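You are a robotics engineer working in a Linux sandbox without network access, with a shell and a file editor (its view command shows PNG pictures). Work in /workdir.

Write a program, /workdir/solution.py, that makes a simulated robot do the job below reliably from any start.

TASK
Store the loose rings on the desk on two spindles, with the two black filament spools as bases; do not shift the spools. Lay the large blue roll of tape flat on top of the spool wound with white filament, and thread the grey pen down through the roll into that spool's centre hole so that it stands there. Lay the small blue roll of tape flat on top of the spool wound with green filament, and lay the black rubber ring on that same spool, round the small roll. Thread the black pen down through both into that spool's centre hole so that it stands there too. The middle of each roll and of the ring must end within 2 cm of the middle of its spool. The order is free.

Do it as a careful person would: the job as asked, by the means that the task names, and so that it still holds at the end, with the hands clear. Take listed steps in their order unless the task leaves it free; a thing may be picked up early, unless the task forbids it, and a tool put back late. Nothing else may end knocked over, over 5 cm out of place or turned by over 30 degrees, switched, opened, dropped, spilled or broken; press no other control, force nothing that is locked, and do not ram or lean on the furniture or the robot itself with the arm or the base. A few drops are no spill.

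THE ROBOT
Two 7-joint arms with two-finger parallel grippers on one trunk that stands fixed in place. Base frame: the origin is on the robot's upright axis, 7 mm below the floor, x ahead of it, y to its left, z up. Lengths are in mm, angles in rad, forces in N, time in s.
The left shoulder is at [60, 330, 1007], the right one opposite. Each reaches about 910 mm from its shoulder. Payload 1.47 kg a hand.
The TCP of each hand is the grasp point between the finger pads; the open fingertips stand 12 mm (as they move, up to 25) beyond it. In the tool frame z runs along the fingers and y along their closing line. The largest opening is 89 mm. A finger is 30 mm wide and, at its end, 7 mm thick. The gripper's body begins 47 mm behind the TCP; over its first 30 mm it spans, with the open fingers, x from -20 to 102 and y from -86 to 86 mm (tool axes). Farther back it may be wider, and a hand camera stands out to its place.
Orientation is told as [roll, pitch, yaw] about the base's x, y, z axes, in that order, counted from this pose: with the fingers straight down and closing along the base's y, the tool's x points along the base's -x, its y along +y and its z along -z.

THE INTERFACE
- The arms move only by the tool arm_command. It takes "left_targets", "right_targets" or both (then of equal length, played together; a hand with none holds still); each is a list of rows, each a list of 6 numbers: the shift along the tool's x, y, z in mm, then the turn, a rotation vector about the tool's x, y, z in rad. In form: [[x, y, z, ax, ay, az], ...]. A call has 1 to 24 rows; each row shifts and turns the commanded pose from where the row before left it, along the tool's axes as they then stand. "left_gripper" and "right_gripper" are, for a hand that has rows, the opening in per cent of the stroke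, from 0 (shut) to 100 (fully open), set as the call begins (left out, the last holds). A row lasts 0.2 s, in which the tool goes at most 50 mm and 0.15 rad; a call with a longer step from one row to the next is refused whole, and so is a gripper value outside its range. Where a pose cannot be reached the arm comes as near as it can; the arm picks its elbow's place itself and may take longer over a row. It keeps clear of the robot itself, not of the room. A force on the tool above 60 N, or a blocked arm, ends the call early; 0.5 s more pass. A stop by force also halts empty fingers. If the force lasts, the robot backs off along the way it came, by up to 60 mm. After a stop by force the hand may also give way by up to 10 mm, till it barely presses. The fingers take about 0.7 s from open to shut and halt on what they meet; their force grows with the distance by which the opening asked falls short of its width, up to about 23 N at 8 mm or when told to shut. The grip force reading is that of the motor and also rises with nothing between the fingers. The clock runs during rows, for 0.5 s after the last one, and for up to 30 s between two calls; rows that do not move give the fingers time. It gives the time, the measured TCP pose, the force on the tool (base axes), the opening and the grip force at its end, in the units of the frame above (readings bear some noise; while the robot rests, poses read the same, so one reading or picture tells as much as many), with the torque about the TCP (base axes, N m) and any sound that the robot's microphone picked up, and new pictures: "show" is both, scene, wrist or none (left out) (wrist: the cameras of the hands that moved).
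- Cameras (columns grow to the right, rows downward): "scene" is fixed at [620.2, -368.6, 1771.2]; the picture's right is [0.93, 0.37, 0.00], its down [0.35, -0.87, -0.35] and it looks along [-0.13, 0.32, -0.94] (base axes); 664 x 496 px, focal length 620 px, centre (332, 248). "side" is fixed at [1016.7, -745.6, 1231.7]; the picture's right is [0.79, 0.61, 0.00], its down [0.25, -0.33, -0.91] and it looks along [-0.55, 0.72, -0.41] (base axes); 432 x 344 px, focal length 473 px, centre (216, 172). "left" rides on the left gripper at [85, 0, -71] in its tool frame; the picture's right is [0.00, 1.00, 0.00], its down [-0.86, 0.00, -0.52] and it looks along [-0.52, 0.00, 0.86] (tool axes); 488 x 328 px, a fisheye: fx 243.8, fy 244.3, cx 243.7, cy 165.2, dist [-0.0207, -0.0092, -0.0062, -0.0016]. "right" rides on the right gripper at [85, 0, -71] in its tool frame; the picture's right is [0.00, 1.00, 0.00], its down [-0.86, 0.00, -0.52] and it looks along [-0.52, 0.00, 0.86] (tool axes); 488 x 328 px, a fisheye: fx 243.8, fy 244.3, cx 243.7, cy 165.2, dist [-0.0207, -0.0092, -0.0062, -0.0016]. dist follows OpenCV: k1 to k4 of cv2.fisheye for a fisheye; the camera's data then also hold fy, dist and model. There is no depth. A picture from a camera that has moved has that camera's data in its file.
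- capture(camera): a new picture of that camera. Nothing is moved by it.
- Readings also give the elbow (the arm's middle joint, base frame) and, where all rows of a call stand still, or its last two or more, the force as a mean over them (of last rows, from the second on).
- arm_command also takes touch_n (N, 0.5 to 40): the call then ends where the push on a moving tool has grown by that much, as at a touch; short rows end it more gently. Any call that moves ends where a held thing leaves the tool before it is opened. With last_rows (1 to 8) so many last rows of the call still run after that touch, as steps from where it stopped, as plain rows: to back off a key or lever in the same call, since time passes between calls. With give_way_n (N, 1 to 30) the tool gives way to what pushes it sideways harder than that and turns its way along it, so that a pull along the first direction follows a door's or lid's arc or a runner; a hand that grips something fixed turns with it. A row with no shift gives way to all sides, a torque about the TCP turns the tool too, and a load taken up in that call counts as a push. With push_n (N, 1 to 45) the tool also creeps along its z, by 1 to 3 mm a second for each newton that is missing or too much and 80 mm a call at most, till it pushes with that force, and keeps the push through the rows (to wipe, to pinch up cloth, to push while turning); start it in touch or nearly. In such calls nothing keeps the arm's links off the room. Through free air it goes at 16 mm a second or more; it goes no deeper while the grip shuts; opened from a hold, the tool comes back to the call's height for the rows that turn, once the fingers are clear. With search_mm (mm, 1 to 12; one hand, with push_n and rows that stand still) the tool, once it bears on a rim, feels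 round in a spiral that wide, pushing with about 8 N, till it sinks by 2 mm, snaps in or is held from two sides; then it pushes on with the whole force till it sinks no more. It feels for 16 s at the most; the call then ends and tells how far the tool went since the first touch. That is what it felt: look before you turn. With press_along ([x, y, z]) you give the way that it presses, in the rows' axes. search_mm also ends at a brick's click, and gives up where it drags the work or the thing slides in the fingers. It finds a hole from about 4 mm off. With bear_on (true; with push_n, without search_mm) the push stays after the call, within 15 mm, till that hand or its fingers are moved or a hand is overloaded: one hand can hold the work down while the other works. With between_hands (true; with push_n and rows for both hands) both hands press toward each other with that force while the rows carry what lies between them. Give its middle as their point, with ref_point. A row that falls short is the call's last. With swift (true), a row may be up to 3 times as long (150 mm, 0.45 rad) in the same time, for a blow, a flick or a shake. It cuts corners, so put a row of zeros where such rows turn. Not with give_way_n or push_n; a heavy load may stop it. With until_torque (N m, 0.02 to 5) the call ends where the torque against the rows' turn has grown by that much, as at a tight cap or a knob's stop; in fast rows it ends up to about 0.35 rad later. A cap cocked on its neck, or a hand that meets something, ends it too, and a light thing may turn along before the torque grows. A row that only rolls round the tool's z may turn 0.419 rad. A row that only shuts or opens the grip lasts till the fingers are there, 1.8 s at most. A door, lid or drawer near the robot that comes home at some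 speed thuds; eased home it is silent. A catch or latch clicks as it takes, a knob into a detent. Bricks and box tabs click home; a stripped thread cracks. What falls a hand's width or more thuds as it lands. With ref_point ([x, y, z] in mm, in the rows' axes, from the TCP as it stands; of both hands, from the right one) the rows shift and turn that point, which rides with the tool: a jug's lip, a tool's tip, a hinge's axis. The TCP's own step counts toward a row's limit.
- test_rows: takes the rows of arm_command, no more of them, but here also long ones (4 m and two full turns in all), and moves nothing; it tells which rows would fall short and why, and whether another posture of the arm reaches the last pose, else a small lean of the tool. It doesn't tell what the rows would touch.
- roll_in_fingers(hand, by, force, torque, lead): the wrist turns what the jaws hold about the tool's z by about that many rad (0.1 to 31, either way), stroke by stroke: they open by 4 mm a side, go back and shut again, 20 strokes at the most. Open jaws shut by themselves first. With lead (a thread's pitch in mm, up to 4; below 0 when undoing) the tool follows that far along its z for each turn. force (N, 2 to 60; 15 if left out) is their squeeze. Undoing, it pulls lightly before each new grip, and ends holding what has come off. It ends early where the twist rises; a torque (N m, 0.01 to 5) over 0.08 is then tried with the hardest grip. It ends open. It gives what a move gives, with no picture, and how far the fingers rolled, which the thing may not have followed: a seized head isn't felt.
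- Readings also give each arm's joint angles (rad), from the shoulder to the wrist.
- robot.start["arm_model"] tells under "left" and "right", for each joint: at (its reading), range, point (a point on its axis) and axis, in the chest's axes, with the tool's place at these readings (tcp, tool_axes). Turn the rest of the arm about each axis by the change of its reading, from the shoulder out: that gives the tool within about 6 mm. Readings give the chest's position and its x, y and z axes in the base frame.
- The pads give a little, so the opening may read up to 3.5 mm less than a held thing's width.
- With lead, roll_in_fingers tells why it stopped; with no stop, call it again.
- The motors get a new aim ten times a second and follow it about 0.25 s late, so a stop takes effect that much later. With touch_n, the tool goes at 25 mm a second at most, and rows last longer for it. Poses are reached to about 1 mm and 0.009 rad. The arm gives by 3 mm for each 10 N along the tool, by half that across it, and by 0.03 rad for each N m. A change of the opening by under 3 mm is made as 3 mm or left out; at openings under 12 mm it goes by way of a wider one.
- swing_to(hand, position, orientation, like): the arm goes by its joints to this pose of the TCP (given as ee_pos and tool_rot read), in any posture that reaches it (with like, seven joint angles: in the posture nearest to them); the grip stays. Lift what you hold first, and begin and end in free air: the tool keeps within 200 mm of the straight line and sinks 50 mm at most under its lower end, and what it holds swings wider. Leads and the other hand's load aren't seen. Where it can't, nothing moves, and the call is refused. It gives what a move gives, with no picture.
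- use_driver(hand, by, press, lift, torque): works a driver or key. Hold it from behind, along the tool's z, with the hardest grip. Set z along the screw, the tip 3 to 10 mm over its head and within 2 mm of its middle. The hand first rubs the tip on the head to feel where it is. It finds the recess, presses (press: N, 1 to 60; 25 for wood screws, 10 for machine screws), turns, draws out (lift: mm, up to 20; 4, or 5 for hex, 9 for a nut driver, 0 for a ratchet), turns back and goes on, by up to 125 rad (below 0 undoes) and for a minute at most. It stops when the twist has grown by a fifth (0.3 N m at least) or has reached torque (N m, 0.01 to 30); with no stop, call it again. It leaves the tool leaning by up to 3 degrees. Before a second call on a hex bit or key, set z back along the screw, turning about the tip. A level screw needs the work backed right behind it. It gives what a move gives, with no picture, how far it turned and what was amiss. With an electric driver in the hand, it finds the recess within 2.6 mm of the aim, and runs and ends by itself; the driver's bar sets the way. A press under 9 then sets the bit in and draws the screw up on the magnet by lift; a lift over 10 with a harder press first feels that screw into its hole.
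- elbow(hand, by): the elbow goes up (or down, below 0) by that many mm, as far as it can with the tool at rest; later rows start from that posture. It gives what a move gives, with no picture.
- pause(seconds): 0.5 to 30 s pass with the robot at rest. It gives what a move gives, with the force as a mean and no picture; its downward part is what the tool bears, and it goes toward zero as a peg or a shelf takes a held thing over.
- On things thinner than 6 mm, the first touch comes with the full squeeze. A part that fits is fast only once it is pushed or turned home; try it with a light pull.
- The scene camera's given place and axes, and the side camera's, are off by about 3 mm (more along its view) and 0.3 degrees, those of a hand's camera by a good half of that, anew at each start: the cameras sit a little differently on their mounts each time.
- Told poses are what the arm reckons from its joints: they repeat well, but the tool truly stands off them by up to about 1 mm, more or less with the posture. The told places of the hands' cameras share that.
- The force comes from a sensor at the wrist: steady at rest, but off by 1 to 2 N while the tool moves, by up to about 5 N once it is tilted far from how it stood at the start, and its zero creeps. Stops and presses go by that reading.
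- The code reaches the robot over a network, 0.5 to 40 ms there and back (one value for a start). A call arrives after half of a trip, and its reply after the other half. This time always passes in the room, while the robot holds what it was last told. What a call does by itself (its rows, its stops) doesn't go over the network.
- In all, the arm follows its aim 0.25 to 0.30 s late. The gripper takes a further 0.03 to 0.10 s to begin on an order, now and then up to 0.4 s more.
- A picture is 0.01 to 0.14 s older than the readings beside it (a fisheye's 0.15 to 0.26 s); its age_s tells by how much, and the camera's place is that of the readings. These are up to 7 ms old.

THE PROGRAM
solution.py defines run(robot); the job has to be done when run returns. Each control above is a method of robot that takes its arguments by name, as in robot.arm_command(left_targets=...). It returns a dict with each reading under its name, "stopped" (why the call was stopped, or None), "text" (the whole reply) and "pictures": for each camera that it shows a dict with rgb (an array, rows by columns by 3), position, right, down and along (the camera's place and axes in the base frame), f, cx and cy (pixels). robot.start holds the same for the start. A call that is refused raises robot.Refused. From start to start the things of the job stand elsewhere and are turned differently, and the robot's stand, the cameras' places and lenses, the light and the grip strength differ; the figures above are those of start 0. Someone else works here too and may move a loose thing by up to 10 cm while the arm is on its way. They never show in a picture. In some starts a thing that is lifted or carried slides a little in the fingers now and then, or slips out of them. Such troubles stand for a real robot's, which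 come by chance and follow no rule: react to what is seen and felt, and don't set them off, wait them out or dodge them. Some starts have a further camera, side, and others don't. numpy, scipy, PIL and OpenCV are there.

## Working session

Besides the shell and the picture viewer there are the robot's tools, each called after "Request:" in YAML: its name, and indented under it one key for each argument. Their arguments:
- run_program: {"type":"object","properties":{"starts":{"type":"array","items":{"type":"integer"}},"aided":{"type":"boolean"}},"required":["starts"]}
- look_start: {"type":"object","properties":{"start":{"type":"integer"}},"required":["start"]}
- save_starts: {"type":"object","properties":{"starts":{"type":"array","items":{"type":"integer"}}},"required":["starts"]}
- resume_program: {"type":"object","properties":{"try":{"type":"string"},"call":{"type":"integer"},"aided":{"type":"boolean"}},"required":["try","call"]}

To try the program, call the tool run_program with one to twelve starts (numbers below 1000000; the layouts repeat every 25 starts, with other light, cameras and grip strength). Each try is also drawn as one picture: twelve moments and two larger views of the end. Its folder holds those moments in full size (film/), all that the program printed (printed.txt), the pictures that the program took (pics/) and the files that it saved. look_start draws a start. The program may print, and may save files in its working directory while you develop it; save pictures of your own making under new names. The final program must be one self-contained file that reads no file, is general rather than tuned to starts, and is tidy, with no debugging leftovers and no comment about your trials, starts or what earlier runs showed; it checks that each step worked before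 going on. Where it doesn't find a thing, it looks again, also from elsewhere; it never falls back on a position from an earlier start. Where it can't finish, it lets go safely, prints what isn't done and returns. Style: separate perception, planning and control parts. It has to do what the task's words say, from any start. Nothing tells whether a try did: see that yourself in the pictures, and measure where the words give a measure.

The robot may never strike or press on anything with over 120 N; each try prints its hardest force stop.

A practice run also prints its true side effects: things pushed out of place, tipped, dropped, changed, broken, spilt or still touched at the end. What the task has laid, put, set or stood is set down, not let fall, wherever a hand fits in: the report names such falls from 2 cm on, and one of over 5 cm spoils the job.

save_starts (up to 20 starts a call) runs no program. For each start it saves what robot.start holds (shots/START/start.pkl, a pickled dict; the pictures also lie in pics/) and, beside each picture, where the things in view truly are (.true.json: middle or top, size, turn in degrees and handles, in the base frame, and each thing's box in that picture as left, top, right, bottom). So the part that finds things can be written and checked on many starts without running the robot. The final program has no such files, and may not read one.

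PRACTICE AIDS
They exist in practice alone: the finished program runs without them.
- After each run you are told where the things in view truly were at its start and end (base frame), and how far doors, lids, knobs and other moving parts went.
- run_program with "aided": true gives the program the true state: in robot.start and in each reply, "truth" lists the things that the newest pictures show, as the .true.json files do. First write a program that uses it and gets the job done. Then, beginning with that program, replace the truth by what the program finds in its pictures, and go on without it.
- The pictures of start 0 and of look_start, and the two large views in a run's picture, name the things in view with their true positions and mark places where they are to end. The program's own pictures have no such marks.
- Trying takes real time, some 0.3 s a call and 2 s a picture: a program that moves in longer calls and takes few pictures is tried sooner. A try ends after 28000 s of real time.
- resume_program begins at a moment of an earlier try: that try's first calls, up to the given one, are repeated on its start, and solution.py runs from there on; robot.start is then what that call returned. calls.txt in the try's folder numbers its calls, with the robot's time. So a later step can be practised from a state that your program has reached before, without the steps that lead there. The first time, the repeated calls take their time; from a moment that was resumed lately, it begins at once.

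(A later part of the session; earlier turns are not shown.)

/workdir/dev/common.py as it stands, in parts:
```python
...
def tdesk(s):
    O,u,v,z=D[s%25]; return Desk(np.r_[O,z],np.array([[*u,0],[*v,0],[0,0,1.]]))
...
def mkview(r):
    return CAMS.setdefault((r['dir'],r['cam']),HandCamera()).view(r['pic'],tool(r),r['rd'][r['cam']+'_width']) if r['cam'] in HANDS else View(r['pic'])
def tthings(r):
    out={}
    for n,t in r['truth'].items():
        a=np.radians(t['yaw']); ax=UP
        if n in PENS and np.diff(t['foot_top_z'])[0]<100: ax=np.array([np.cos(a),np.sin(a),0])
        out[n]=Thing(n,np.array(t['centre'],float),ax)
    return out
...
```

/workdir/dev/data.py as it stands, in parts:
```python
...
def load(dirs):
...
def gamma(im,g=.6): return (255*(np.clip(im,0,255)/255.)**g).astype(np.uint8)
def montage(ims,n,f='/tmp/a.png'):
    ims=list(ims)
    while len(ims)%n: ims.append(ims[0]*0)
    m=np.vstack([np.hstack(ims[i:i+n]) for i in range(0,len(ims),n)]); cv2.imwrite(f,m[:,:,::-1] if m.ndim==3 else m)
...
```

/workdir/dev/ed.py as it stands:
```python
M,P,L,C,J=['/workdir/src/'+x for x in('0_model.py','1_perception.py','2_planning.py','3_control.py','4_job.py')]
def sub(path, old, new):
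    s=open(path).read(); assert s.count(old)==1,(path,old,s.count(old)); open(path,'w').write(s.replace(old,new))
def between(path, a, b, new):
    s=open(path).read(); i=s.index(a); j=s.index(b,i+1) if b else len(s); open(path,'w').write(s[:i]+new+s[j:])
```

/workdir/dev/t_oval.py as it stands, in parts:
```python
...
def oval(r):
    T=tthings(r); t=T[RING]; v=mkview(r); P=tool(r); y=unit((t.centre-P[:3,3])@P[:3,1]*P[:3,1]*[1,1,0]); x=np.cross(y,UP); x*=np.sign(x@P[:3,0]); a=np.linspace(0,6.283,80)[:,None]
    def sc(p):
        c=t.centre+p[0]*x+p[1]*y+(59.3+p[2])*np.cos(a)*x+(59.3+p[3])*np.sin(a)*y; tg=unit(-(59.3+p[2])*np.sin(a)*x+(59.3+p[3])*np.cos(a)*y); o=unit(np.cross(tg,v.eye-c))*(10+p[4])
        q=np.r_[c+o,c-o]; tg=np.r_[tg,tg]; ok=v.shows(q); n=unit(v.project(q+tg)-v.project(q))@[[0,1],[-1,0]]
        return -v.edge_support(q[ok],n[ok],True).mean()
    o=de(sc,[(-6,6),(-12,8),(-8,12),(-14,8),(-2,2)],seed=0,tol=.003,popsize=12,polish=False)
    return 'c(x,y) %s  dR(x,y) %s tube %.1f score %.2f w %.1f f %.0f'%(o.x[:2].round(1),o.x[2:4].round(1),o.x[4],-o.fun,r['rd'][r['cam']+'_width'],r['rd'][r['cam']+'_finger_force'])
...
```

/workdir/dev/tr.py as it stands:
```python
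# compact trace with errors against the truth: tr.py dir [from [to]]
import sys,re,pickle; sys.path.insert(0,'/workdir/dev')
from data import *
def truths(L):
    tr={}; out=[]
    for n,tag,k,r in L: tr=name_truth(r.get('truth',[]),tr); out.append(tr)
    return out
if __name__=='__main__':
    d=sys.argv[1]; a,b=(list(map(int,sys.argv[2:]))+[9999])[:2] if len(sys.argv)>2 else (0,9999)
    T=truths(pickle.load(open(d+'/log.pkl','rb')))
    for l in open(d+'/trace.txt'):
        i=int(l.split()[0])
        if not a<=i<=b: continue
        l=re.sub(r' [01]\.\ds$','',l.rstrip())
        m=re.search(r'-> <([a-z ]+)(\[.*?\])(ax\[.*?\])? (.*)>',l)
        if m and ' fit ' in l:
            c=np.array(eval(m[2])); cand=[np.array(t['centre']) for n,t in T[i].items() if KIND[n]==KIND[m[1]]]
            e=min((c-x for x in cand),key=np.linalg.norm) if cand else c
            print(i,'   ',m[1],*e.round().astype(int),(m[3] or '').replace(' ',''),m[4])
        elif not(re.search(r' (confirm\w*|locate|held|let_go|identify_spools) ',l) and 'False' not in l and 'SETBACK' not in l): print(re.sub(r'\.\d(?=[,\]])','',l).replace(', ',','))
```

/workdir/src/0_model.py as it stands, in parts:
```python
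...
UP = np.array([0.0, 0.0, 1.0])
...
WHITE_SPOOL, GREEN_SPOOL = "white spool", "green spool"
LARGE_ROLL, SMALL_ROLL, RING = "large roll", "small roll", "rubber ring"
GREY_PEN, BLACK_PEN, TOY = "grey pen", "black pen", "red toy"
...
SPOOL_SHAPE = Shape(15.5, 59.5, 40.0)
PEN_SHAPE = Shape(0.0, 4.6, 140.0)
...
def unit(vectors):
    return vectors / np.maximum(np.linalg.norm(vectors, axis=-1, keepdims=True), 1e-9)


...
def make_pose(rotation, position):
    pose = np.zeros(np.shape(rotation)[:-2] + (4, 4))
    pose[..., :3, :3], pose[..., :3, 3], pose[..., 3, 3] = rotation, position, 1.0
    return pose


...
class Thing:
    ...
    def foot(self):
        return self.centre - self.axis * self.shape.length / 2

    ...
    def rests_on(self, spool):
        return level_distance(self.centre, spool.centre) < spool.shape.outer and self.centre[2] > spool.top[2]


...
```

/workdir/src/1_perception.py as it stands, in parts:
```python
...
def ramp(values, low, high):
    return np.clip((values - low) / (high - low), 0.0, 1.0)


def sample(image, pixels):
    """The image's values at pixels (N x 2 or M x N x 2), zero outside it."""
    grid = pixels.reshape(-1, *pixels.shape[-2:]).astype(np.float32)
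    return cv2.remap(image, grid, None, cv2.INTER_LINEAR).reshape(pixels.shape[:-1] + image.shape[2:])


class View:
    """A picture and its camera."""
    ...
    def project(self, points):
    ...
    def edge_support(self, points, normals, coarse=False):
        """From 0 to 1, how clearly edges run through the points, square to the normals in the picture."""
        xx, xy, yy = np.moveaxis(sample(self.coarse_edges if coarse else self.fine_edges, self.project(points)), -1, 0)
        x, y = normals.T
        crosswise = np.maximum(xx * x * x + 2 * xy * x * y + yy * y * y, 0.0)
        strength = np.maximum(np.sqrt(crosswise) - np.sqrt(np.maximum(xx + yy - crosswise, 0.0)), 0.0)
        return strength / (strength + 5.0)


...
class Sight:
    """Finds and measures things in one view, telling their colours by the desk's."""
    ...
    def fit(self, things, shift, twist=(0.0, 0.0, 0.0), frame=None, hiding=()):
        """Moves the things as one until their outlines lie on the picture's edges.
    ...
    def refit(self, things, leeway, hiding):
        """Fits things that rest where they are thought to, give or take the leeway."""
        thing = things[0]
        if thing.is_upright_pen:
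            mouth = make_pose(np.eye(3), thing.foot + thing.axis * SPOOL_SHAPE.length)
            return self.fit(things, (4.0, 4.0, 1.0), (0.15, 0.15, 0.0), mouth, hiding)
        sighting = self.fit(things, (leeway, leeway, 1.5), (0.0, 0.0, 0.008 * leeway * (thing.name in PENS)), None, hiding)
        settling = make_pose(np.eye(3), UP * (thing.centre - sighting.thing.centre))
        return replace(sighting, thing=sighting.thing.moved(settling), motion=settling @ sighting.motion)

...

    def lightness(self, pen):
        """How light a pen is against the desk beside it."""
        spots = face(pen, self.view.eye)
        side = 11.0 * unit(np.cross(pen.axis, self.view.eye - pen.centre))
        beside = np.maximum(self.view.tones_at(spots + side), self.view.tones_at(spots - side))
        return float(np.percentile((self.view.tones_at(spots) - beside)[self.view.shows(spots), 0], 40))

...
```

Request:
resume_program:
  try: "018_start8"
  call: 94
  aided: true

```text
start 8: the program ran to its end; ended at 142 s after 16 calls; force stops 0; side effects: none; picture: runs/020_start8/film.png
truly, at the start (base frame, mm): masking tape middle [686.0, 72.0, 760.0], turned -129.0 degrees; filament spool middle [595.0, -47.0, 768.0], turned 128.0 degrees; pen middle [307.0, -92.0, 752.0], turned 66.0 degrees; insulating tape middle [422.0, -37.0, 757.0], turned 30.0 degrees; filament spool middle [592.0, -338.0, 768.0], turned 159.0 degrees; ball stand middle [811.0, -152.0, 758.0], turned 11.0 degrees; pen middle [412.0, -160.0, 752.0], turned -160.0 degrees; flannel shirt middle [420.0, 556.0, 1447.0], turned -51.0 degrees; keyboard esc key middle [660.0, -437.0, 763.0], slid to -0.0 (shut 0.0, open 3.0); checked shirt middle [245.0, 787.0, 1427.0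], turned -51.0 degrees; keyboard letter z key middle [684.0, -435.0, 763.0], slid to -0.0 (shut 0.0, open 3.0); keyboard letter a key middle [695.0, -418.0, 763.0], slid to -0.0 (shut 0.0, open 3.0); keyboard letter x key middle [695.0, -451.0, 763.0], slid to -0.0 (shut 0.0, open 3.0); keyboard letter q key middle [708.0, -402.0, 763.0], slid to -0.0 (shut 0.0, open 3.0); keyboard letter s key middle [707.0, -434.0, 763.0], slid to -0.0 (shut 0.0, open 3.0); keyboard letter c key middle [707.0, -467.0, 763.0], slid to -0.0 (shut 0.0, open 3.0)
truly, at the end (base frame, mm): masking tape middle [686.0, 72.0, 760.0], turned -129.0 degrees; filament spool middle [595.0, -47.0, 768.0], turned 128.0 degrees; pen middle [307.0, -92.0, 752.0], turned 66.0 degrees; insulating tape middle [594.0, -338.0, 797.0], turned -14.0 degrees; filament spool middle [592.0, -338.0, 768.0], turned 159.0 degrees; ball stand middle [587.0, -339.0, 798.0], turned -25.0 degrees; pen middle [412.0, -160.0, 752.0], turned -160.0 degrees; keyboard esc key middle [660.0, -437.0, 763.0], slid to -0.0 (shut 0.0, open 3.0); keyboard letter z key middle [684.0, -435.0, 763.0], slid to -0.0 (shut 0.0, open 3.0); keyboard letter a key middle [695.0, -418.0, 763.0], slid to -0.0 (shut 0.0, open 3.0); keyboard letter q key middle [708.0, -402.0, 763.0], slid to -0.0 (shut 0.0, open 3.0); keyboard one key middle [719.0, -384.0, 763.0], slid to -0.0 (shut 0.0, open 3.0); keyboard letter x key middle [695.0, -451.0, 763.0], slid to -0.0 (shut 0.0, open 3.0); keyboard letter s key middle [707.0, -434.0, 763.0], slid to -0.0 (shut 0.0, open 3.0); keyboard letter w key middle [719.0, -417.0, 763.0], slid to -0.0 (shut 0.0, open 3.0); keyboard two key middle [730.0, -400.0, 763.0], slid to -0.0 (shut 0.0, open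 3.0)
truly, parts that move: keyboard esc key slides from 0 (shut) to 3 (open) mm: -0 at the start, -0 to -0 on the way, -0 at the end; keyboard letter z key slides from 0 (shut) to 3 (open) mm: -0 at the start, -0 to -0 on the way, -0 at the end; keyboard letter a key slides from 0 (shut) to 3 (open) mm: -0 at the start, -0 to -0 on the way, -0 at the end; keyboard letter x key slides from 0 (shut) to 3 (open) mm: -0 at the start, -0 to -0 on the way, -0 at the end; keyboard letter q key slides from 0 (shut) to 3 (open) mm: -0 at the start, -0 to -0 on the way, -0 at the end; keyboard letter s key slides from 0 (shut) to 3 (open) mm: -0 at the start, -0 to -0 on the way, -0 at the end; keyboard letter c key slides from 0 (shut) to 3 (open) mm: -0 at the start, -0 to -0 on the way, -0 at the end; keyboard one key slides from 0 (shut) to 3 (open) mm: -0 at the start, -0 to -0 on the way, -0 at the end
dict_keys(['stopped', 'text', 't', 'left_ee_pos', 'left_tool_rot', 'left_ft_force', 'left_mean force', 'left_torque', 'left_width', 'left_finger_force', 'left_joint angles', 'left_elbow', 'right_ee_pos', 'right_tool_rot', 'right_ft_force', 'right_mean force', 'right_torque', 'right_width', 'right_finger_force', 'right_joint angles', 'right_elbow', "right joints allow a turn about the tool's z of", 'chest position', 'chest axes', 'truth', 'pictures', 'arm_model'])
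[525.7, -346.6, 833.6] [-0.4, 0.1, -1.1] [-0.03, 0.03, 0.01]
[{'name': 'ball stand', 'centre': [584.0, -341.0, 816.0], 'size': [147.0, 147.0, 28.0], 'yaw': -25.0, 'tilt': 0, 'foot_top_z': [802.0, 830.0]}]
[526.8, -345.9, 819.3] [0.5, -1.0, 2.9] [0.09, -0.33, -0.07]
[{'name': 'ball stand', 'centre': [585.0, -340.0, 809.0], 'size': [147.0, 147.0, 28.0], 'yaw': -25.0, 'tilt': 7, 'foot_top_z': [784.0, 833.0]}]
[526.5, -346.0, 818.7] [-0.1, 0.0, 0.3] [0.0, -0.01, 0.01]
[{'name': 'ball stand', 'centre': [587.0, -339.0, 798.0], 'size': [147.0, 147.0, 28.0], 'yaw': -25.0, 'tilt': 0, 'foot_top_z': [783.0, 812.0]}]
```

```bash
cd /workdir && cat > /tmp/q.py <<'E'
import sys; sys.path.insert(0,'/workdir/dev')
from common import *
P=pickle.load(open('runs/020_start8/p.pkl','rb')); ims=[]
for p in P:
    v=View(p); x,y=v.project(np.array([585,-340,800.])).astype(int); h=150 if v.distortion else 50
    im=np.pad(gamma(p['rgb'],.5),((200,200),(200,200),(0,0))); ims.append(cv2.resize(im[y+200-h:y+200+h,x+200-h:x+200+h],(360,360),interpolation=cv2.INTER_CUBIC))
n=len(P)//3; montage([ims[i*n+j] for j in range(n) for i in range(3)],3)
E
python /tmp/q.py
```

```text
(no output)
```

View /tmp/a.png

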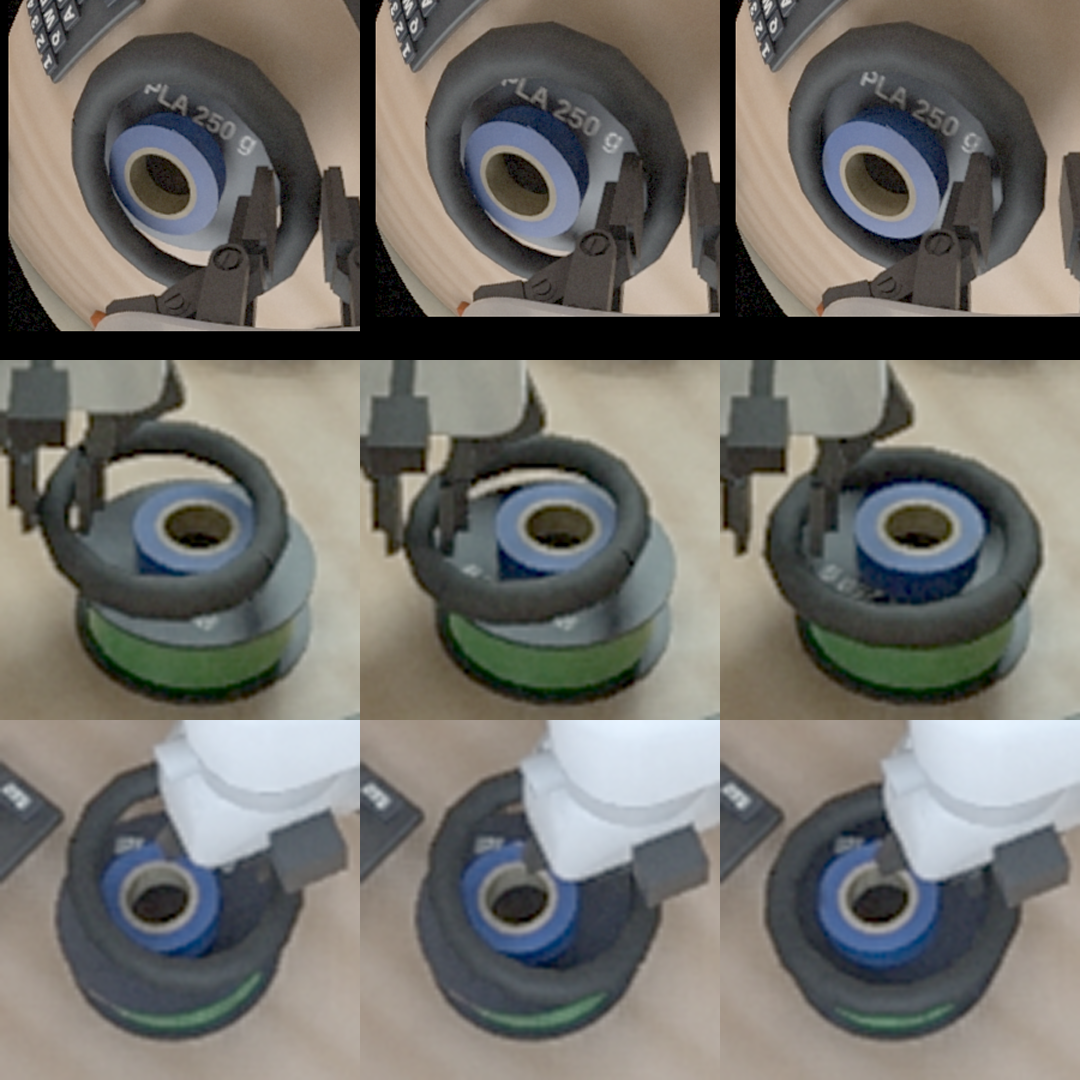

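```bash
cd /workdir && ls runs dev; for f in runs/01[0-5]_*/printed.txt; do echo == $f $(wc -l < $f); head -c 900 $f; done
```

```text
dev:
base.py
build.sh
calls.py
camoff.pkl
common.py
data.py
desk.pkl
e1.py
e2.py
e3.py
e4.py
e5.py
e6.py
e7.py
e8.py
ed.py
fake.py
kin0.py
par.json
penlog.py
rec.py
res.py
room0.py
set1.pkl
stubjob.py
t_cal.py
t_cal2.py
t_desk.py
t_light.py
t_oval.py
t_plan.py
t_ring.py
t_scene.py
t_wood.py
t_wrist.py
tr.py
v.py

runs:
002_start0
003_start0
004_start0
005_start0
005_start4
006_start1
006_start11
006_start12
006_start13
006_start2
006_start3
006_start5
006_start7
007_start3
008_start13
009_start13
010_start0
010_start1
010_start13
010_start4
011_start13
012_start13
013_start13
014_start13
015_start12
016_start0
016_start2
017_start1
017_start11
017_start13
017_start3
017_start4
017_start5
018_start1
018_start3
018_start4
018_start6
018_start7
018_start8
019_start8
020_start8
== runs/010_start0/printed.txt 20
0 0 8.0 grey pen f 0.0 [36, -49, -40, 21, 0, 4]
   change 3.4 [36, -48, -41, 90, 0, 4]
   change 5.1 [36, -48, -40, 61, 0, 4]
   change 6.9 [36, -49, -40, 91, 0, 4]
   change 8.7 [36, -49, -40, 60, 0, 4]
   change 10.5 [36, -49, -40, 91, 0, 4]
   change 12.2 [36, -49, -40, 61, 0, 4]
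   change 14.0 [36, -48, -40, 91, 0, 4]
   change 15.8 [36, -48, -40, 61, 0, 4]
   change 17.6 [36, -49, -40, 91, 0, 4]
   change 19.3 [36, -49, -40, 61, 0, 4]
0 42 8.0 grey pen f 19.2 [52, 42, 0, 21, 0, 4]
20 42 8.0 grey pen f 16.9 [52, 30, 0, 38, 0, 4]
   LOST 8.6 [ 2. -4.  0.]
45 42 8.0 grey pen f 18.2 [52, 17, 0, 51, 60, 7]
   change 15.7 [52, 17, 0, 52, 55, 8]
0 0 0 grey pen f 22.4 [52, 0, 0, 21, 61, 7]
0 42 8.0 grey pen f 18.8 [52, 42, 0, 21, 60, 7]
20 42 8.0 grey pen f 18.7 [52, 29, 0, 37, 60, 7]
45 42 8.0 grey pen f 18.0 [52, 18, -1, 52, 60, 7]
== runs/010_start1/printed.txt 10
0 0 8.0 grey pen f 18.9 [52, 0, 0, 21, 0, 4]
   LOST 17.8 [52. 28.  0.]
0 42 8.0 grey pen f 19.3 [52, 42, 0, 21, 179, 4]
20 42 8.0 grey pen f 17.9 [52, 31, 0, 37, 180, 4]
45 42 8.0 grey pen f 18.2 [52, 18, 0, 51, 180, 4]
   LOST 2.2 [-4. -4.  0.]
0 0 0 grey pen f 28.1 [52, 0, 0, 21, 120, 7]
0 42 8.0 grey pen f 19.7 [52, 42, 0, 21, 120, 7]
20 42 8.0 grey pen f 18.3 [52, 30, 0, 37, 120, 7]
45 42 8.0 grey pen f 18.0 [52, 18, 0, 52, 120, 7]
== runs/010_start13/printed.txt 19
0 0 8.0 black pen f 17.7 [52, -1, 0, 20, 0, 4]
0 42 8.0 black pen f 18.0 [52, 41, -1, 21, 0, 4]
20 42 8.0 black pen f 0.1 [42, 78, 6, 55, 0, 4]
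   change 3.4 [40, 55, 6, 120, 0, 4]
   change 5.1 [42, 65, 6, 92, 0, 4]
   change 6.9 [40, 54, 6, 120, 0, 4]
   change 8.7 [42, 65, 6, 92, 0, 4]
   change 10.5 [40, 54, 6, 120, 0, 4]
   change 12.2 [42, 65, 6, 92, 0, 4]
   change 14.0 [40, 54, 6, 120, 0, 4]
   change 15.8 [42, 64, 6, 92, 0, 4]
   change 17.5 [40, 54, 6, 120, 0, 4]
   change 19.3 [42, 65, 6, 92, 0, 4]
45 42 8.0 black pen f 17.8 [52, 17, 0, 52, 0, 4]
0 0 0 black pen f 27.0 [52, 0, 0, 21, 0, 4]
0 42 8.0 black pen f 17.4 [52, 42, 0, 21, 0, 4]
   LOST 2.7 [ 1. -1. 44.]
20 42 8.0 grey pen f 17.2 [52, 31, 0, 37, 0, 4]
45 42 8.0 grey pen f 17.0 [52, 18, 0, 51, 0, 4]
== runs/010_start4/printed.txt 11
0 0 8.0 grey pen f 17.7 [53, 0, 0, 20, 0, 4]
0 42 8.0 grey pen f 17.3 [53, -44, 0, 20, 0, 4]
20 42 8.0 grey pen f 19.0 [53, 29, 0, 36, 0, 4]
   change 8.6 [53, 29, 1, 37, 7, 6]
45 42 8.0 grey pen f 18.9 [53, 18, 0, 51, 0, 4]
0 0 0 grey pen f 25.5 [53, 0, 1, 20, 1, 4]
0 42 8.0 grey pen f 18.7 [53, 42, 0, 20, 0, 4]
20 42 8.0 grey pen f 19.5 [53, 30, 0, 37, 0, 4]
   change 5.1 [53, 29, 0, 38, 2, 7]
45 42 8.0 grey pen f 18.4 [53, 19, 0, 51, 1, 4]
   LOST 1.8 [ 4. -3. -1.]
== runs/011_start13/printed.txt 16
0 touch rel [ 1 -1] 43 F0.6 . . .
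1 0.7 rel [ 0 -1] 42 F-1.2 . . .
2 touch rel [ 3 -5] 40 F-0.1 . [2,-4,-2,0,-1,1,0] .
3 0.7 rel [ 4 -1] 35 F-1.2 . [3,-1,0,0,-1,0,0] .
    regrip [0,1,1,0,-6,1,-4]
4 touch rel [  3 -12] 38 F-0.2 . [2,-10,-5,0,-1,1,-1] .
5 0.7 rel [0 0] 33 F-1.1 . . .
6 touch rel [ 0 -2] 32 F0.3 . . .
7 0.7 rel [ 5 10] 31 F-1.0 . [6,10,-1,0,0,0,1] .
    regrip [-1,2,1,1,0,0,0]
8 touch rel [0 0] 28 F0.0 . . .
    regrip [-1,1,1,0,0,-4,-1]
9 0.7 rel [0 0] 28 F-0.9 . . .
10 touch rel [ 1 -1] 27 F0.2 . . .
11 0.7 rel [-1  0] 25 F-1.0 . . .
12 touch rel [ -1 -51] 23 F-0.1 . [-13,-20,-30,29,-12,31,1] .
== runs/012_start13/printed.txt 25
0 0 [ 1 -1] . 22.7 . 26.9 . 44.0 .
1 0 [0 0] . 23.2 . 26.9 . 44.0 .
2 0 [-2  4] . 23.7 [-1,2,1,0,1,-2,0] 26.4 . 43.5 .
3 0 [ 2 -3] . 23.2 [1,-2,-2,0,-1,1,-1] 27.2 . 44.5 .
4 0 [ 1 -5] . 23.7 [1,-4,1,0,0,1,0] 26.4 . 43.5 .
5 0 [5 3] . 22.7 [0,0,-1,0,-4,-3,1] 26.9 . 44.0 .
6 0 [ 5 -1] . 23.2 . 27.2 [2,-2,-2,0,-2,-1,1] 44.0 .
7 0 [2 2] . 23.2 . 27.2 . 44.0 .
8 0 [0 0] . 22.7 . 26.9 . 44.0 .
9 0 [-1  0] . 22.7 . 26.9 . 44.0 .
10 0 [11 -8] . 23.2 [-1,-2,-1,0,-11,6,1] 27.2 . 44.5 .
11 0 [ 0 -2] . 23.2 . 27.2 . 44.0 .
12 0 [1 1] . 22.7 . 26.9 . 44.0 .
13 0 [ 1 -7] . 23.2 [-1,-4,2,0,-2,3,1] 26.9 . 44.0 .
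14 0 [2 4] . 23.7 [0,2,0,0,-1,-1,0] 27.2 . 44.5 .
15 0 [0 0] . 22.7 . 26.9 . 44.0 .
16 0 [ 1 -2] . 23.2 . 27.2 . 44.0 .
17 0 [ 1 -5] . 23.7 [1,-2,-2,0,-2,3,0] 27.2 . 44.5 .
    regrip [-1,0,-1,0,-2,3,-1]
18 0 [-1  0] . 23.2 . 27.2 . 44.0 .
19 0 [ 1 -2] . 23.2 . 26.9 . 44.0 .
20 0 [0 5] . 23.7 [1== runs/013_start13/printed.txt 38
0 0 [9 2] . 44.0 .
1 1 [-8 -4] . 44.0 .
2 0 [9 2] . 44.0 .
3 1 [-7 -3] . 44.0 .
4 0 [8 2] . 44.0 .
5 1 [-8 -1] . 44.0 .
6 0 [8 2] . 44.0 .
7 1 [-9  0] . 44.0 [0,2,0,0,0,0,0]
8 0 [8 0] . 44.0 .
9 1 [-7 -1] . 44.0 .
10 0 [8 0] . 44.0 .
11 1 [-7  1] . 44.0 .
12 0 [9 0] . 44.0 .
13 1 [-7  0] . 44.0 .
14 0 [9 0] . 44.0 .
15 1 [-8  0] . 44.0 .
16 0 [ 8 -3] . 44.0 [0,-2,0,0,0,0,0]
17 1 [-7  1] . 44.0 .
18 0 [ 9 -2] . 44.0 [1,-2,0,1,0,-1,0]
19 1 [-8  1] . 44.0 .
20 0 [ 8 -2] . 44.0 .
    regrip [0,0,0,0,-2,0,-1]
21 1 [-8  1] . 44.0 [-1,-2,0,0,0,0,0]
    regrip [0,0,0,0,-4,1,-1]
22 0 [ 9 -2] . 44.0 .
    regrip [0,0,0,0,-2,1,-1]
23 1 [-8  2] . 44.0 .
24 0 [11 -2] . 44.0 [6,0,2,0,2,-1,1]
25 1 [-8  2] . 44.0 .
    regrip [0,-1,1,0,-2,0,-2]
26 0 [10 -2] . 43.5 [2,1,2,0,1,0,0]
    regrip [1,-1,0,0,-2,1,-1]
27 1 [-7  5] . 43.5 [3,-1,0,0,4,-2,0]
    regrip [1,1,-6,1,-5,-1,-2]
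28 0 [ 8 -3] . 44.0 .
    == runs/014_start13/printed.txt 49
0 0 [7 2] . 44.0 .
1 1 [-5 -2] . 44.0 .
2 2 [4 1] . 44.0 .
3 3 [-3 -1] . 44.0 .
4 0 [ 5 10] . 44.0 [0,1,1,0,1,-7,-1]
5 1 [-5 -3] . 44.0 .
6 2 [3 1] . 44.0 .
7 3 [-2 -2] . 44.0 .
8 0 [5 6] . 44.0 [0,3,0,0,0,-1,-1]
9 1 [-5 -3] . 44.0 .
10 2 [-6 -4] . 44.0 .
11 3 [-3 -1] . 44.0 .
12 0 [5 3] . 44.0 .
13 1 [-7 -3] . 44.0 .
14 2 [4 0] . 44.0 .
15 3 [ 2 -6] . 44.0 [4,-3,-1,0,0,0,0]
16 0 [5 4] . 44.0 .
17 1 [-4 -5] . 44.0 .
18 2 [3 3] . 44.0 .
19 3 [-2 -3] . 44.0 .
20 0 [5 4] . 44.0 .
21 1 [-4 -5] . 44.0 .
22 2 [3 2] . 44.0 .
23 3 [-2 -3] . 44.0 .
24 0 [4 5] . 44.0 .
25 1 [-3 -6] . 44.0 .
26 2 [-4 10] . 44.0 [-5,5,6,0,1,-2,1]
27 3 [-2 -4] . 43.5 .
28 0 [-2 12] . 43.5 [-5,6,-1,0,0,-1,0]
29 1 [-3 -5] . 43.5 .
30 2 [11  3] . 43.5 [8,0,1,1,-1,0,-1]
31 3 [-1 -3] . 43.5 .
32 0 [3 5] . 43.5 .
33 1 [-2 -6] . 43.5 .
34 2 [ 2 14] . 43.5 [-1,11,0,3,0,-1,0]
    regrip [0,-1,0,-2,0,0,-1]
35 3 [ 0 -3] [1,0,2,== runs/015_start12/printed.txt 13
24 [([813.0, -43.0, 747.0], 34.0, [147.0, 147.0, 28.0])]
30 [([813.0, -43.0, 747.0], 34.0, [147.0, 147.0, 28.0])]
22 [([815.0, -44.0, 748.0], 33.0, [147.0, 147.0, 28.0])]
30 [([815.0, -44.0, 747.0], 33.0, [147.0, 147.0, 28.0])]
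21 [([815.0, -44.0, 748.0], 33.0, [147.0, 147.0, 28.0])]
30 [([815.0, -44.0, 747.0], 33.0, [147.0, 147.0, 28.0])]
20 [([815.0, -44.0, 748.0], 33.0, [147.0, 147.0, 28.0])]
30 [([815.0, -44.0, 747.0], 33.0, [147.0, 147.0, 28.0])]
19 [([815.0, -44.0, 748.0], 33.0, [147.0, 147.0, 28.0])]
30 [([815.0, -44.0, 747.0], 33.0, [147.0, 147.0, 28.0])]
17 [([815.0, -44.0, 748.0], 33.0, [147.0, 147.0, 28.0])]
0 [([815.0, -44.0, 748.0], 33.0, [147.0, 147.0, 28.0])]
30 [([815.0, -44.0, 747.0], 33.0, [147.0, 147.0, 28.0])]
```

```bash
cd /workdir && tail -n 45 dev/e7.py; cat dev/t_oval.py; tail -n 25 dev/e6.py; tail -n 14 runs/014_start13/printed.txt
```

```text
def run(robot):
    import json
    P=json.load(open('/workdir/dev/par.json')); h=P['h']; arm=Arm(robot,h); rng=np.random.default_rng(1)
    last=lambda:[x for x in robot.log if 't' in x[3]][-1][3]
    def st():
        r=last(); c=[t for t in r['truth'] if t['name']=='ball stand'][0]
        sp=min([t for t in r['truth'] if t['name']=='filament spool'],key=lambda t:np.linalg.norm(np.subtract(t['centre'],c['centre'])))
        return np.array([*c['centre'],c['yaw'],c['tilt'],*sp['centre'],sp['yaw']])
    def ch(a,b):
        d=(b-a)[[0,1,3,4,5,6,8]]; return str(d.astype(int).tolist()).replace(' ','') if np.abs(d).max()>1 else '.'
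    arm.glide(shifted(arm.aim,UP*P['up'])); zh=arm.aim[2,3]; zc=None
    for i in range(P['n']):
        M=P['modes'][i%len(P['modes'])]
        s=st(); R=turn(UP,np.radians(P['turn'])); e=unit(s[:2]-arm.aim[:2,3]); tg=s[:2] if P.get('desk') else s[5:7]+e*M.get('off',0)
        goal=make_pose(R@arm.aim[:3,:3],np.r_[tg,0]+R@(arm.aim[:3,3]-np.r_[s[:2],0])); goal[2,3]=zh; arm.glide(goal)
        a=st()
        if zc is None: arm.feel(shifted(goal,-UP*14),1,2.5); zc=arm.aim[2,3]
        else: arm.glide(shifted(goal,UP*(zc+M.get('dz',0)-zh)),stride=M.get('stride',3))
        b=st(); out=[ch(a,b)]
        for o in M['open']:
            arm._command([STILL_ROW]*3,**{h+'_gripper':o/.89}); c=st(); out+=[str(arm.opening),ch(b,c)]; b=c
        d=b; print(i,i%len(P['modes']),(d[:2]-d[5:7]).astype(int),*out)
        if d[4]>5: break
        arm.aim[2,3]=arm.pose[2,3]
        y=arm.aim[:3,1]*np.sign(arm.aim[:2,1]@(d[:2]-arm.aim[:2,3])); p=arm.aim.copy(); p[:2,3]=d[:2]-58.5*y[:2]; p[2,3]=zc+P.get('regrip',0)
        arm.glide(p); arm._command([STILL_ROW]*2,**{h+'_gripper':M.get('ask',0)/.89}); e=st()
        if ch(d,e)!='.': print('    regrip',ch(d,e))
        arm.glide(shifted(p,UP*6)); zh=zc+6
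exec(open('/workdir/dev/common.py').read())
from scipy.optimize import differential_evolution as de
def oval(r):
    T=tthings(r); t=T[RING]; v=mkview(r); P=tool(r); y=unit((t.centre-P[:3,3])@P[:3,1]*P[:3,1]*[1,1,0]); x=np.cross(y,UP); x*=np.sign(x@P[:3,0]); a=np.linspace(0,6.283,80)[:,None]
    def sc(p):
        c=t.centre+p[0]*x+p[1]*y+(59.3+p[2])*np.cos(a)*x+(59.3+p[3])*np.sin(a)*y; tg=unit(-(59.3+p[2])*np.sin(a)*x+(59.3+p[3])*np.cos(a)*y); o=unit(np.cross(tg,v.eye-c))*(10+p[4])
        q=np.r_[c+o,c-o]; tg=np.r_[tg,tg]; ok=v.shows(q); n=unit(v.project(q+tg)-v.project(q))@[[0,1],[-1,0]]
        return -v.edge_support(q[ok],n[ok],True).mean()
    o=de(sc,[(-6,6),(-12,8),(-8,12),(-14,8),(-2,2)],seed=0,tol=.003,popsize=12,polish=False)
    return 'c(x,y) %s  dR(x,y) %s tube %.1f score %.2f w %.1f f %.0f'%(o.x[:2].round(1),o.x[2:4].round(1),o.x[4],-o.fun,r['rd'][r['cam']+'_width'],r['rd'][r['cam']+'_finger_force'])
if __name__=='__main__':
  R=pickle.load(open('/workdir/dev/set1.pkl','rb')) if len(sys.argv)<2 else load(sys.argv[1:])
  for r in R:
    if len(sys.argv)>1 or r['tag'] in('gripped:rubber ring','lifted:rubber ring') or (r['tag']=='look:rubber ring' and r['s']<2): print(r['s'],r['tag'][:8],oval(r))
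        if h not in parked: travel(h,P.parking(h,eye)); parked.add(h)
    last=lambda:[x for x in robot.log if 't' in x[3]][-1][3]
    for lean,off,gap,ask in PAR:
        ok=[n for n in PENS if abs(world.things[n].centre[2]-z-4.6)<1]
        g=None
        for name in sorted(ok,key=lambda n:-world.desk.inset(world.things[n].centre)):
            g=P.grasp(pen_grasps(world.things[name],np.radians([lean]),(off,)),replace(world.things[name],centre=world.things[name].centre+UP*30))
            if g: break
        if not g: print('no plan',lean); continue
        h=g.hand; arm=arms[h]; park(other_hand(h)); parked.discard(h); travel(h,g.posture); arm.set_opening(g.opening)
        above,look=way_out(g.pose); arm.glide(above,shifted(g.pose,UP*4)); arm.feel(shifted(g.pose,-UP*6),1,2); zz=lowest_fingertip(arm.pose,g.opening)[2]
        at=shifted(g.pose,UP*(zz-z+gap-.7)); arm.glide(at); arm._command([STILL_ROW]*4,**{h+'_gripper':ask/.89})
        def st():
            r=last(); c=[t for t in r['truth'] if t['name']=='pen'][name==BLACK_PEN]
            return np.r_[r[h+'_width']*5,(np.linalg.inv(arm.pose)@[*c['centre'],1])[:3],c['tilt'],np.diff(c['foot_top_z'])/2],c
        s0,c0=st(); t0=last()['t']; print(lean,off,ask,name,'f',last()[h+'_finger_force'],s0.round().astype(int).tolist())
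        try:
            for i in range(10):
                arm.glide(shifted(at,UP*(70 if i%2==0 else 40)),stride=8)
                s1,_=st()
                if np.abs(s1-s0).max()>1.4: print('   change %.1f'%(last()['t']-t0),s1.round().astype(int).tolist()); s0=s1
            arm.glide(shifted(at,UP*1)); arm.set_opening(20)
        except Setback as e:
            t=last()['t']-t0; robot.pause(seconds=1.5); print('   LOST %.1f'%t,np.subtract(st()[1]['centre'],c0['centre']))
        arm.glide(shifted(at,UP*70),look); upd(last())
    regrip [0,-1,0,-2,0,0,-1]
35 3 [ 0 -3] [1,0,2,1,0,0,0] 43.2 [0,0,0,-2,0,0,0]
36 0 [3 6] . 43.5 .
37 1 [-2 -6] . 43.5 .
38 2 [4 3] . 43.5 .
39 3 [-1 -3] . 43.5 .
40 0 [2 6] . 43.5 .
41 1 [-1 -6] . 43.5 .
42 2 [1 4] . 44.0 .
43 3 [-1 -4] . 44.0 .
44 0 [0 6] . 44.0 .
45 1 [ 0 -6] . 44.0 .
46 2 [0 3] . 44.0 .
47 3 [ 0 -3] . 43.5 .
```

```bash
cd /workdir && for s in 1 3 4 6 7 8; do python dev/tr.py runs/018_start$s 120 500 | grep -E '^[0-9]+ +(black|grey) pen' | tail -n 5 | cut -c1-80; echo; done; cat > /tmp/q.py <<'E'
import sys; sys.path.insert(0,'/workdir/dev')
from common import *
ims=[]
for d,ids in (('3',[132]),('4',[282,285,288]),('7',[172,175,178]),('8',[473])):
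    for r in load(['runs/018_start'+d]):
        if r['i'] in ids:
            v=mkview(r); t=tthings(r)[BLACK_PEN]; print(r['truth'][BLACK_PEN]); x,y=v.project(t.centre).astype(int); h=80
            im=np.pad(gamma(r['pic']['rgb'],.6),((200,200),(200,200),(0,0))); ims.append(cv2.resize(im[y+200-h:y+200+h,x+200-h:x+200+h],(280,280),interpolation=cv2.INTER_CUBIC))
montage(ims,4)
E
python /tmp/q.py
```

```text
210     grey pen -1 0 0 ax[0.48,-0.88,0.0] v1.00 e0.98 c1.00
216     grey pen 1 0 0 ax[0.0,-0.01,1.0] v0.83 e0.82 c0.98
228     grey pen 0 -2 0 ax[-0.01,0.14,0.99] v0.81 e0.69 c0.98
234     grey pen -3 5 -4 ax[-0.25,0.43,0.87] v0.75 e0.98 c1.00
237     black pen 1 -3 -5 ax[-0.28,0.51,0.81] v0.63 e0.49 c1.00

152     grey pen 0 0 0 ax[-0.52,-0.85,0.0] v1.00 e0.91 c1.00
158     grey pen -1 1 -1 ax[-0.01,-0.01,1.0] v0.80 e0.90 c1.00
170     grey pen -2 -1 -1 ax[-0.3,-0.17,0.94] v0.83 e0.62 c0.99
175     grey pen -2 0 -2 ax[-0.48,-0.0,0.87] v0.74 e1.00 c1.00
178     black pen -14 -10 -5 ax[-0.46,0.33,0.82] v0.38 e0.81 c1.00

288     black pen 9 -5 -4 ax[-0.45,0.41,0.79] v0.60 e0.37 c0.93
288     black pen -12 -14 1 ax[-0.21,0.07,0.97] v0.71 e0.79 c0.96
288     black pen -214 -134 -65 ax[-0.62,-0.78,0.0] v1.00 e0.43 c0.56
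288     black pen -65 32 -65 ax[-0.57,-0.82,0.0] v0.90 e0.31 c0.16
288     black pen -41 63 -65 ax[-0.59,-0.81,0.0] v0.88 e0.29 c0.15

143     grey pen 0 0 0 ax[0.35,-0.94,0.0] v1.00 e0.92 c1.00
149     grey pen 0 0 0 ax[-0.04,0.01,1.0] v0.77 e0.88 c0.80
161     grey pen 5 -2 2 ax[-0.15,0.03,0.99] v0.86 e0.74 c0.98
166     grey pen 0 5 -1 ax[-0.0,0.43,0.9] v0.79 e0.91 c1.00
169     black pen 2 -10 1 ax[-0.04,0.18,0.98] v0.70 e0.70 c0.97

178     black pen -189 6 -65 ax[-1.0,-0.01,0.0] v1.00 e0.33 c0.58
178     black pen 96 -105 -66 ax[-0.55,-0.83,0.0] v1.00 e0.35 c0.79
178     black pen 125 -62 -66 ax[-0.51,-0.86,0.0] v1.00 e0.35 c0.63
178     black pen -56 32 -66 ax[-0.72,-0.69,0.0] v0.64 e0.24 c0.25
178     black pen -26 55 -66 ax[-0.78,-0.62,0.0] v0.60 e0.21 c0.28

452     grey pen 0 0 0 ax[-0.04,-0.0,1.0] v0.82 e0.95 c0.77
464     grey pen 3 -1 0 ax[-0.19,-0.03,0.98] v0.86 e0.63 c0.98
469     grey pen 2 -1 0 ax[-0.15,-0.06,0.99] v1.00 e0.71 c1.00
473     black pen 6 -1 -1 ax[0.16,0.3,0.94] v0.79 e0.03 c0.91
476     black pen -1 5 0 ax[0.02,-0.1,0.99] v0.79 e0.70 c0.99

{'name': 'pen', 'centre': [589.0, -201.0, 807.0], 'size': [140.0, 10.0, 9.0], 'yaw': -74.0, 'tilt': 90, 'foot_top_z': [737.0, 877.0]}
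{'name': 'pen', 'centre': [675.0, -133.0, 808.0], 'size': [140.0, 10.0, 9.0], 'yaw': -6.0, 'tilt': 90, 'foot_top_z': [738.0, 878.0]}
{'name': 'pen', 'centre': [675.0, -133.0, 808.0], 'size': [140.0, 10.0, 9.0], 'yaw': -6.0, 'tilt': 90, 'foot_top_z': [738.0, 878.0]}
{'name': 'pen', 'centre': [675.0, -133.0, 808.0], 'size': [140.0, 10.0, 9.0], 'yaw': -6.0, 'tilt': 90, 'foot_top_z': [738.0, 878.0]}
{'name': 'pen', 'centre': [620.0, -245.0, 814.0], 'size': [140.0, 10.0, 9.0], 'yaw': 140.0, 'tilt': 90, 'foot_top_z': [744.0, 884.0]}
{'name': 'pen', 'centre': [620.0, -245.0, 814.0], 'size': [140.0, 10.0, 9.0], 'yaw': 140.0, 'tilt': 90, 'foot_top_z': [744.0, 884.0]}
{'name': 'pen', 'centre': [620.0, -245.0, 814.0], 'size': [140.0, 10.0, 9.0], 'yaw': 140.0, 'tilt': 90, 'foot_top_z': [744.0, 884.0]}
{'name': 'pen', 'centre': [592.0, -340.0, 818.0], 'size': [140.0, 10.0, 9.0], 'yaw': 53.0, 'tilt': 90, 'foot_top_z': [748.0, 888.0]}
```

View /tmp/a.png

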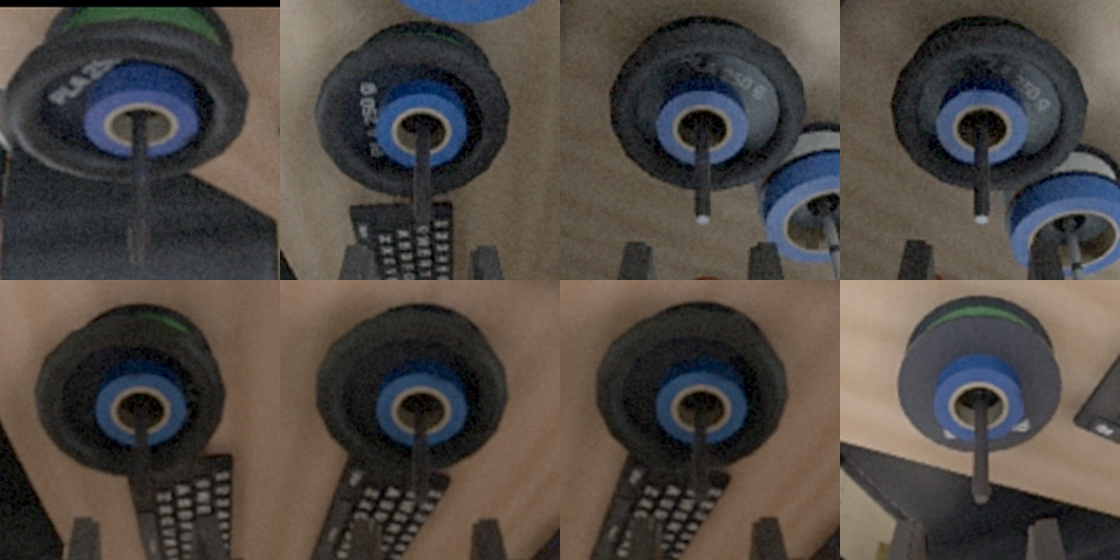

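```bash
cd /workdir && cat > /tmp/e.py <<'E'
exec(open('/workdir/dev/ed.py').read())
sub(P,"        x, y = normals.T\n","        x, y = np.moveaxis(normals, -1, 0)\n")
sub(P,'''        if thing.is_upright_pen:
            mouth = make_pose(np.eye(3), thing.foot + thing.axis * SPOOL_SHAPE.length)
            return self.fit(things, (4.0, 4.0, 1.0), (0.15, 0.15, 0.0), mouth, hiding)
''','')
sub(P,'''    def lightness(self, pen):''','''    def spindle_length(self, spool):
        """The length of pen that clearly stands out of a spool's hole, however it leans.

        A piece counts where it has an edge on both sides; blue or wood in its place counts against it.
        """
        view = self.view
        side = unit(np.cross(UP, view.eye - spool.top))
        trials = np.array(list(product(np.linspace(-12, 12, 25), np.linspace(-0.5, 0.5, 71), (-0.3, 0.0, 0.3))))
        shift, sideways, forward = trials.T[..., None, None]
        axes = unit(UP + sideways * side + forward * np.cross(side, UP))
        spots = spool.top + shift * side + np.arange(15.0, 90.0, 3.0)[:, None] * axes
        flanks, normals = np.cross(axes, unit(view.eye - spots)), view.normals(spots, axes)
        edges = np.minimum(*(view.edge_support(spots + sign * PEN_SHAPE.outer * unit(flanks), normals) for sign in (-1, 1)))
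        pixels = view.project(spots)
        marks = (ramp(edges, 0.15, 0.35) - 2.0 * (1.0 - sample(self.drab, pixels))) * sample(view.usable, pixels)
        return float((3.0 * np.linalg.norm(flanks, axis=-1) * marks).sum(1).max())

    def lightness(self, pen):''')
E
python /tmp/e.py; cat > dev/t_spin.py <<'E'
exec(open('/workdir/dev/common.py').read())
res={}
for d in sys.argv[1:]:
    for r in load([d]):
        if r['cam']=='scene' or not('inspect' in r['tag'] or 'put_down' in r['tag']) or r['rd'][r['cam']+'_finger_force']>2: continue
        T=tthings(r); v=mkview(r); dk=tdesk(r['s']); dk.corner[2]=T[GREEN_SPOOL].foot[2]; S=Sight(v,dk)
        for sp,pen,roll in((GREEN_SPOOL,BLACK_PEN,SMALL_ROLL),(WHITE_SPOOL,GREY_PEN,LARGE_ROLL)):
            x,y=v.project(T[sp].top)
            if abs(x-244)>90 or not 20<y<300: continue
            t=time.time(); e=S.spindle_length(T[sp])
            res.setdefault((sp,T[pen].is_upright_pen,bool(T[roll].rests_on(T[sp]))),[]).append((round(e),d[5:8]+':'+str(r['s']),r['i']))
print(time.time()-t)
for k,v in sorted(res.items()): v.sort(); print(k,[x[0] for x in v],v[:2] if k[1] else v[-2:])
E
OMP_NUM_THREADS=1 python dev/t_spin.py runs/01[678]_*
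```

```text
0.05514383316040039
('green spool', False, False) [2] [(2, '018:1', 33)]
('green spool', False, True) [-23, -16, -14, -13, -13, -13, -13, -11, -9, -8, -6, -6, -5, -3, -3, -2, -1, -1, 0, 0, 0, 0, 0, 0, 0, 0, 0, 1, 1, 1, 1, 1, 1, 1, 2, 2, 2, 2, 2, 4, 6, 6, 6, 7, 16] [(7, '017:5', 84), (16, '018:7', 101)]
('green spool', True, True) [0, 3, 4, 10, 11, 11, 12, 13, 15, 17, 19, 19, 20, 23, 26, 26, 26, 27, 28, 30, 30, 32, 35, 41, 44, 45, 45, 46, 47, 50, 50, 51, 52, 53, 57, 60, 64] [(0, '018:6', 166), (3, '018:3', 137)]
('white spool', False, False) [-32, -15, -7, 0, 0, 0, 0, 0, 0, 0, 1, 1, 1, 1, 2, 2, 3, 6, 23] [(6, '016:0', 58), (23, '018:8', 257)]
('white spool', False, True) [-26, -11, -6, -4, -3, -1, 0, 0, 0, 0, 1, 1, 1, 1, 1, 1, 1, 1, 1, 1, 3, 5] [(3, '017:11', 84), (5, '018:8', 392)]
('white spool', True, True) [0, 11, 29, 37, 40, 41, 42, 43, 44, 47, 47, 50, 53, 54, 54, 55, 56, 57, 59, 59, 61] [(0, '018:8', 476), (11, '018:4', 288)]
```

```bash
cd /workdir && sed -i 's/v\[:2\] if k\[1\]/v[:7] if k[1]/' dev/t_spin.py && OMP_NUM_THREADS=1 python dev/t_spin.py runs/01[678]_* | grep 'True, True' | sed 's/\[[-0-9, ]*\]//'
```

```text
('green spool', True, True)  [(0, '018:6', 166), (3, '018:3', 137), (4, '018:4', 279), (10, '018:7', 164), (11, '018:7', 172), (11, '018:7', 178), (12, '018:7', 175)]
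('white spool', True, True)  [(0, '018:8', 476), (11, '018:4', 288), (29, '018:7', 164), (37, '018:6', 166), (40, '018:4', 279), (41, '018:1', 234), (42, '018:3', 175)]
```

```bash
cd /workdir && cat > /tmp/q.py <<'E'
__name__='x'
exec(open('/workdir/dev/t_oval.py').read())
for d in sorted(glob.glob('runs/01[678]_*')):
    k=0
    for r in load([d]):
        if r['cam']!='scene' and 'seat_has' in r['tag'] and r['truth'][RING]['centre'][2]>785 and r['rd'][r['cam']+'_width']>19 and r['rd'][r['cam']+'_width']<25 and k<2: print(d[5:],r['i'],oval(r),r['truth'][RING]['tilt']); k+=1
E
OMP_NUM_THREADS=1 python /tmp/q.py
```

```text
018_start1 76 c(x,y) [ 0.2 -1.2]  dR(x,y) [ 0.5 -2.1] tube -0.5 score 0.66 w 22.1 f 28 0Traceback (most recent call last):
    calc_energies = list(
        self._mapwrapper(self.func, parameters_pop[0:S])
    )
    return self.f(x, *self.args)
           ~~~~~~^^^^^^^^^^^^^^^
  File "<string>", line 8, in sc
  File "<string>", line 379, in edge_support
  File "<string>", line 318, in sample
ValueError: cannot reshape array of size 0 into shape (0,2)

The above exception was the direct cause of the following exception:

Traceback (most recent call last):
  File "/tmp/q.py", line 6, in <module>
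    if r['cam']!='scene' and 'seat_has' in r['tag'] and r['truth'][RING]['centre'][2]>785 and r['rd'][r['cam']+'_width']>19 and r['rd'][r['cam']+'_width']<25 and k<2: print(d[5:],r['i'],oval(r),r['truth'][RING]['tilt']); k+=1
                                                                                                                                                                                          ~~~~^^^
  File "<string>", line 9, in oval
RuntimeError: The map-like callable must be of the form f(func, iterable), returning a sequence of numbers the same length as 'iterable'
```

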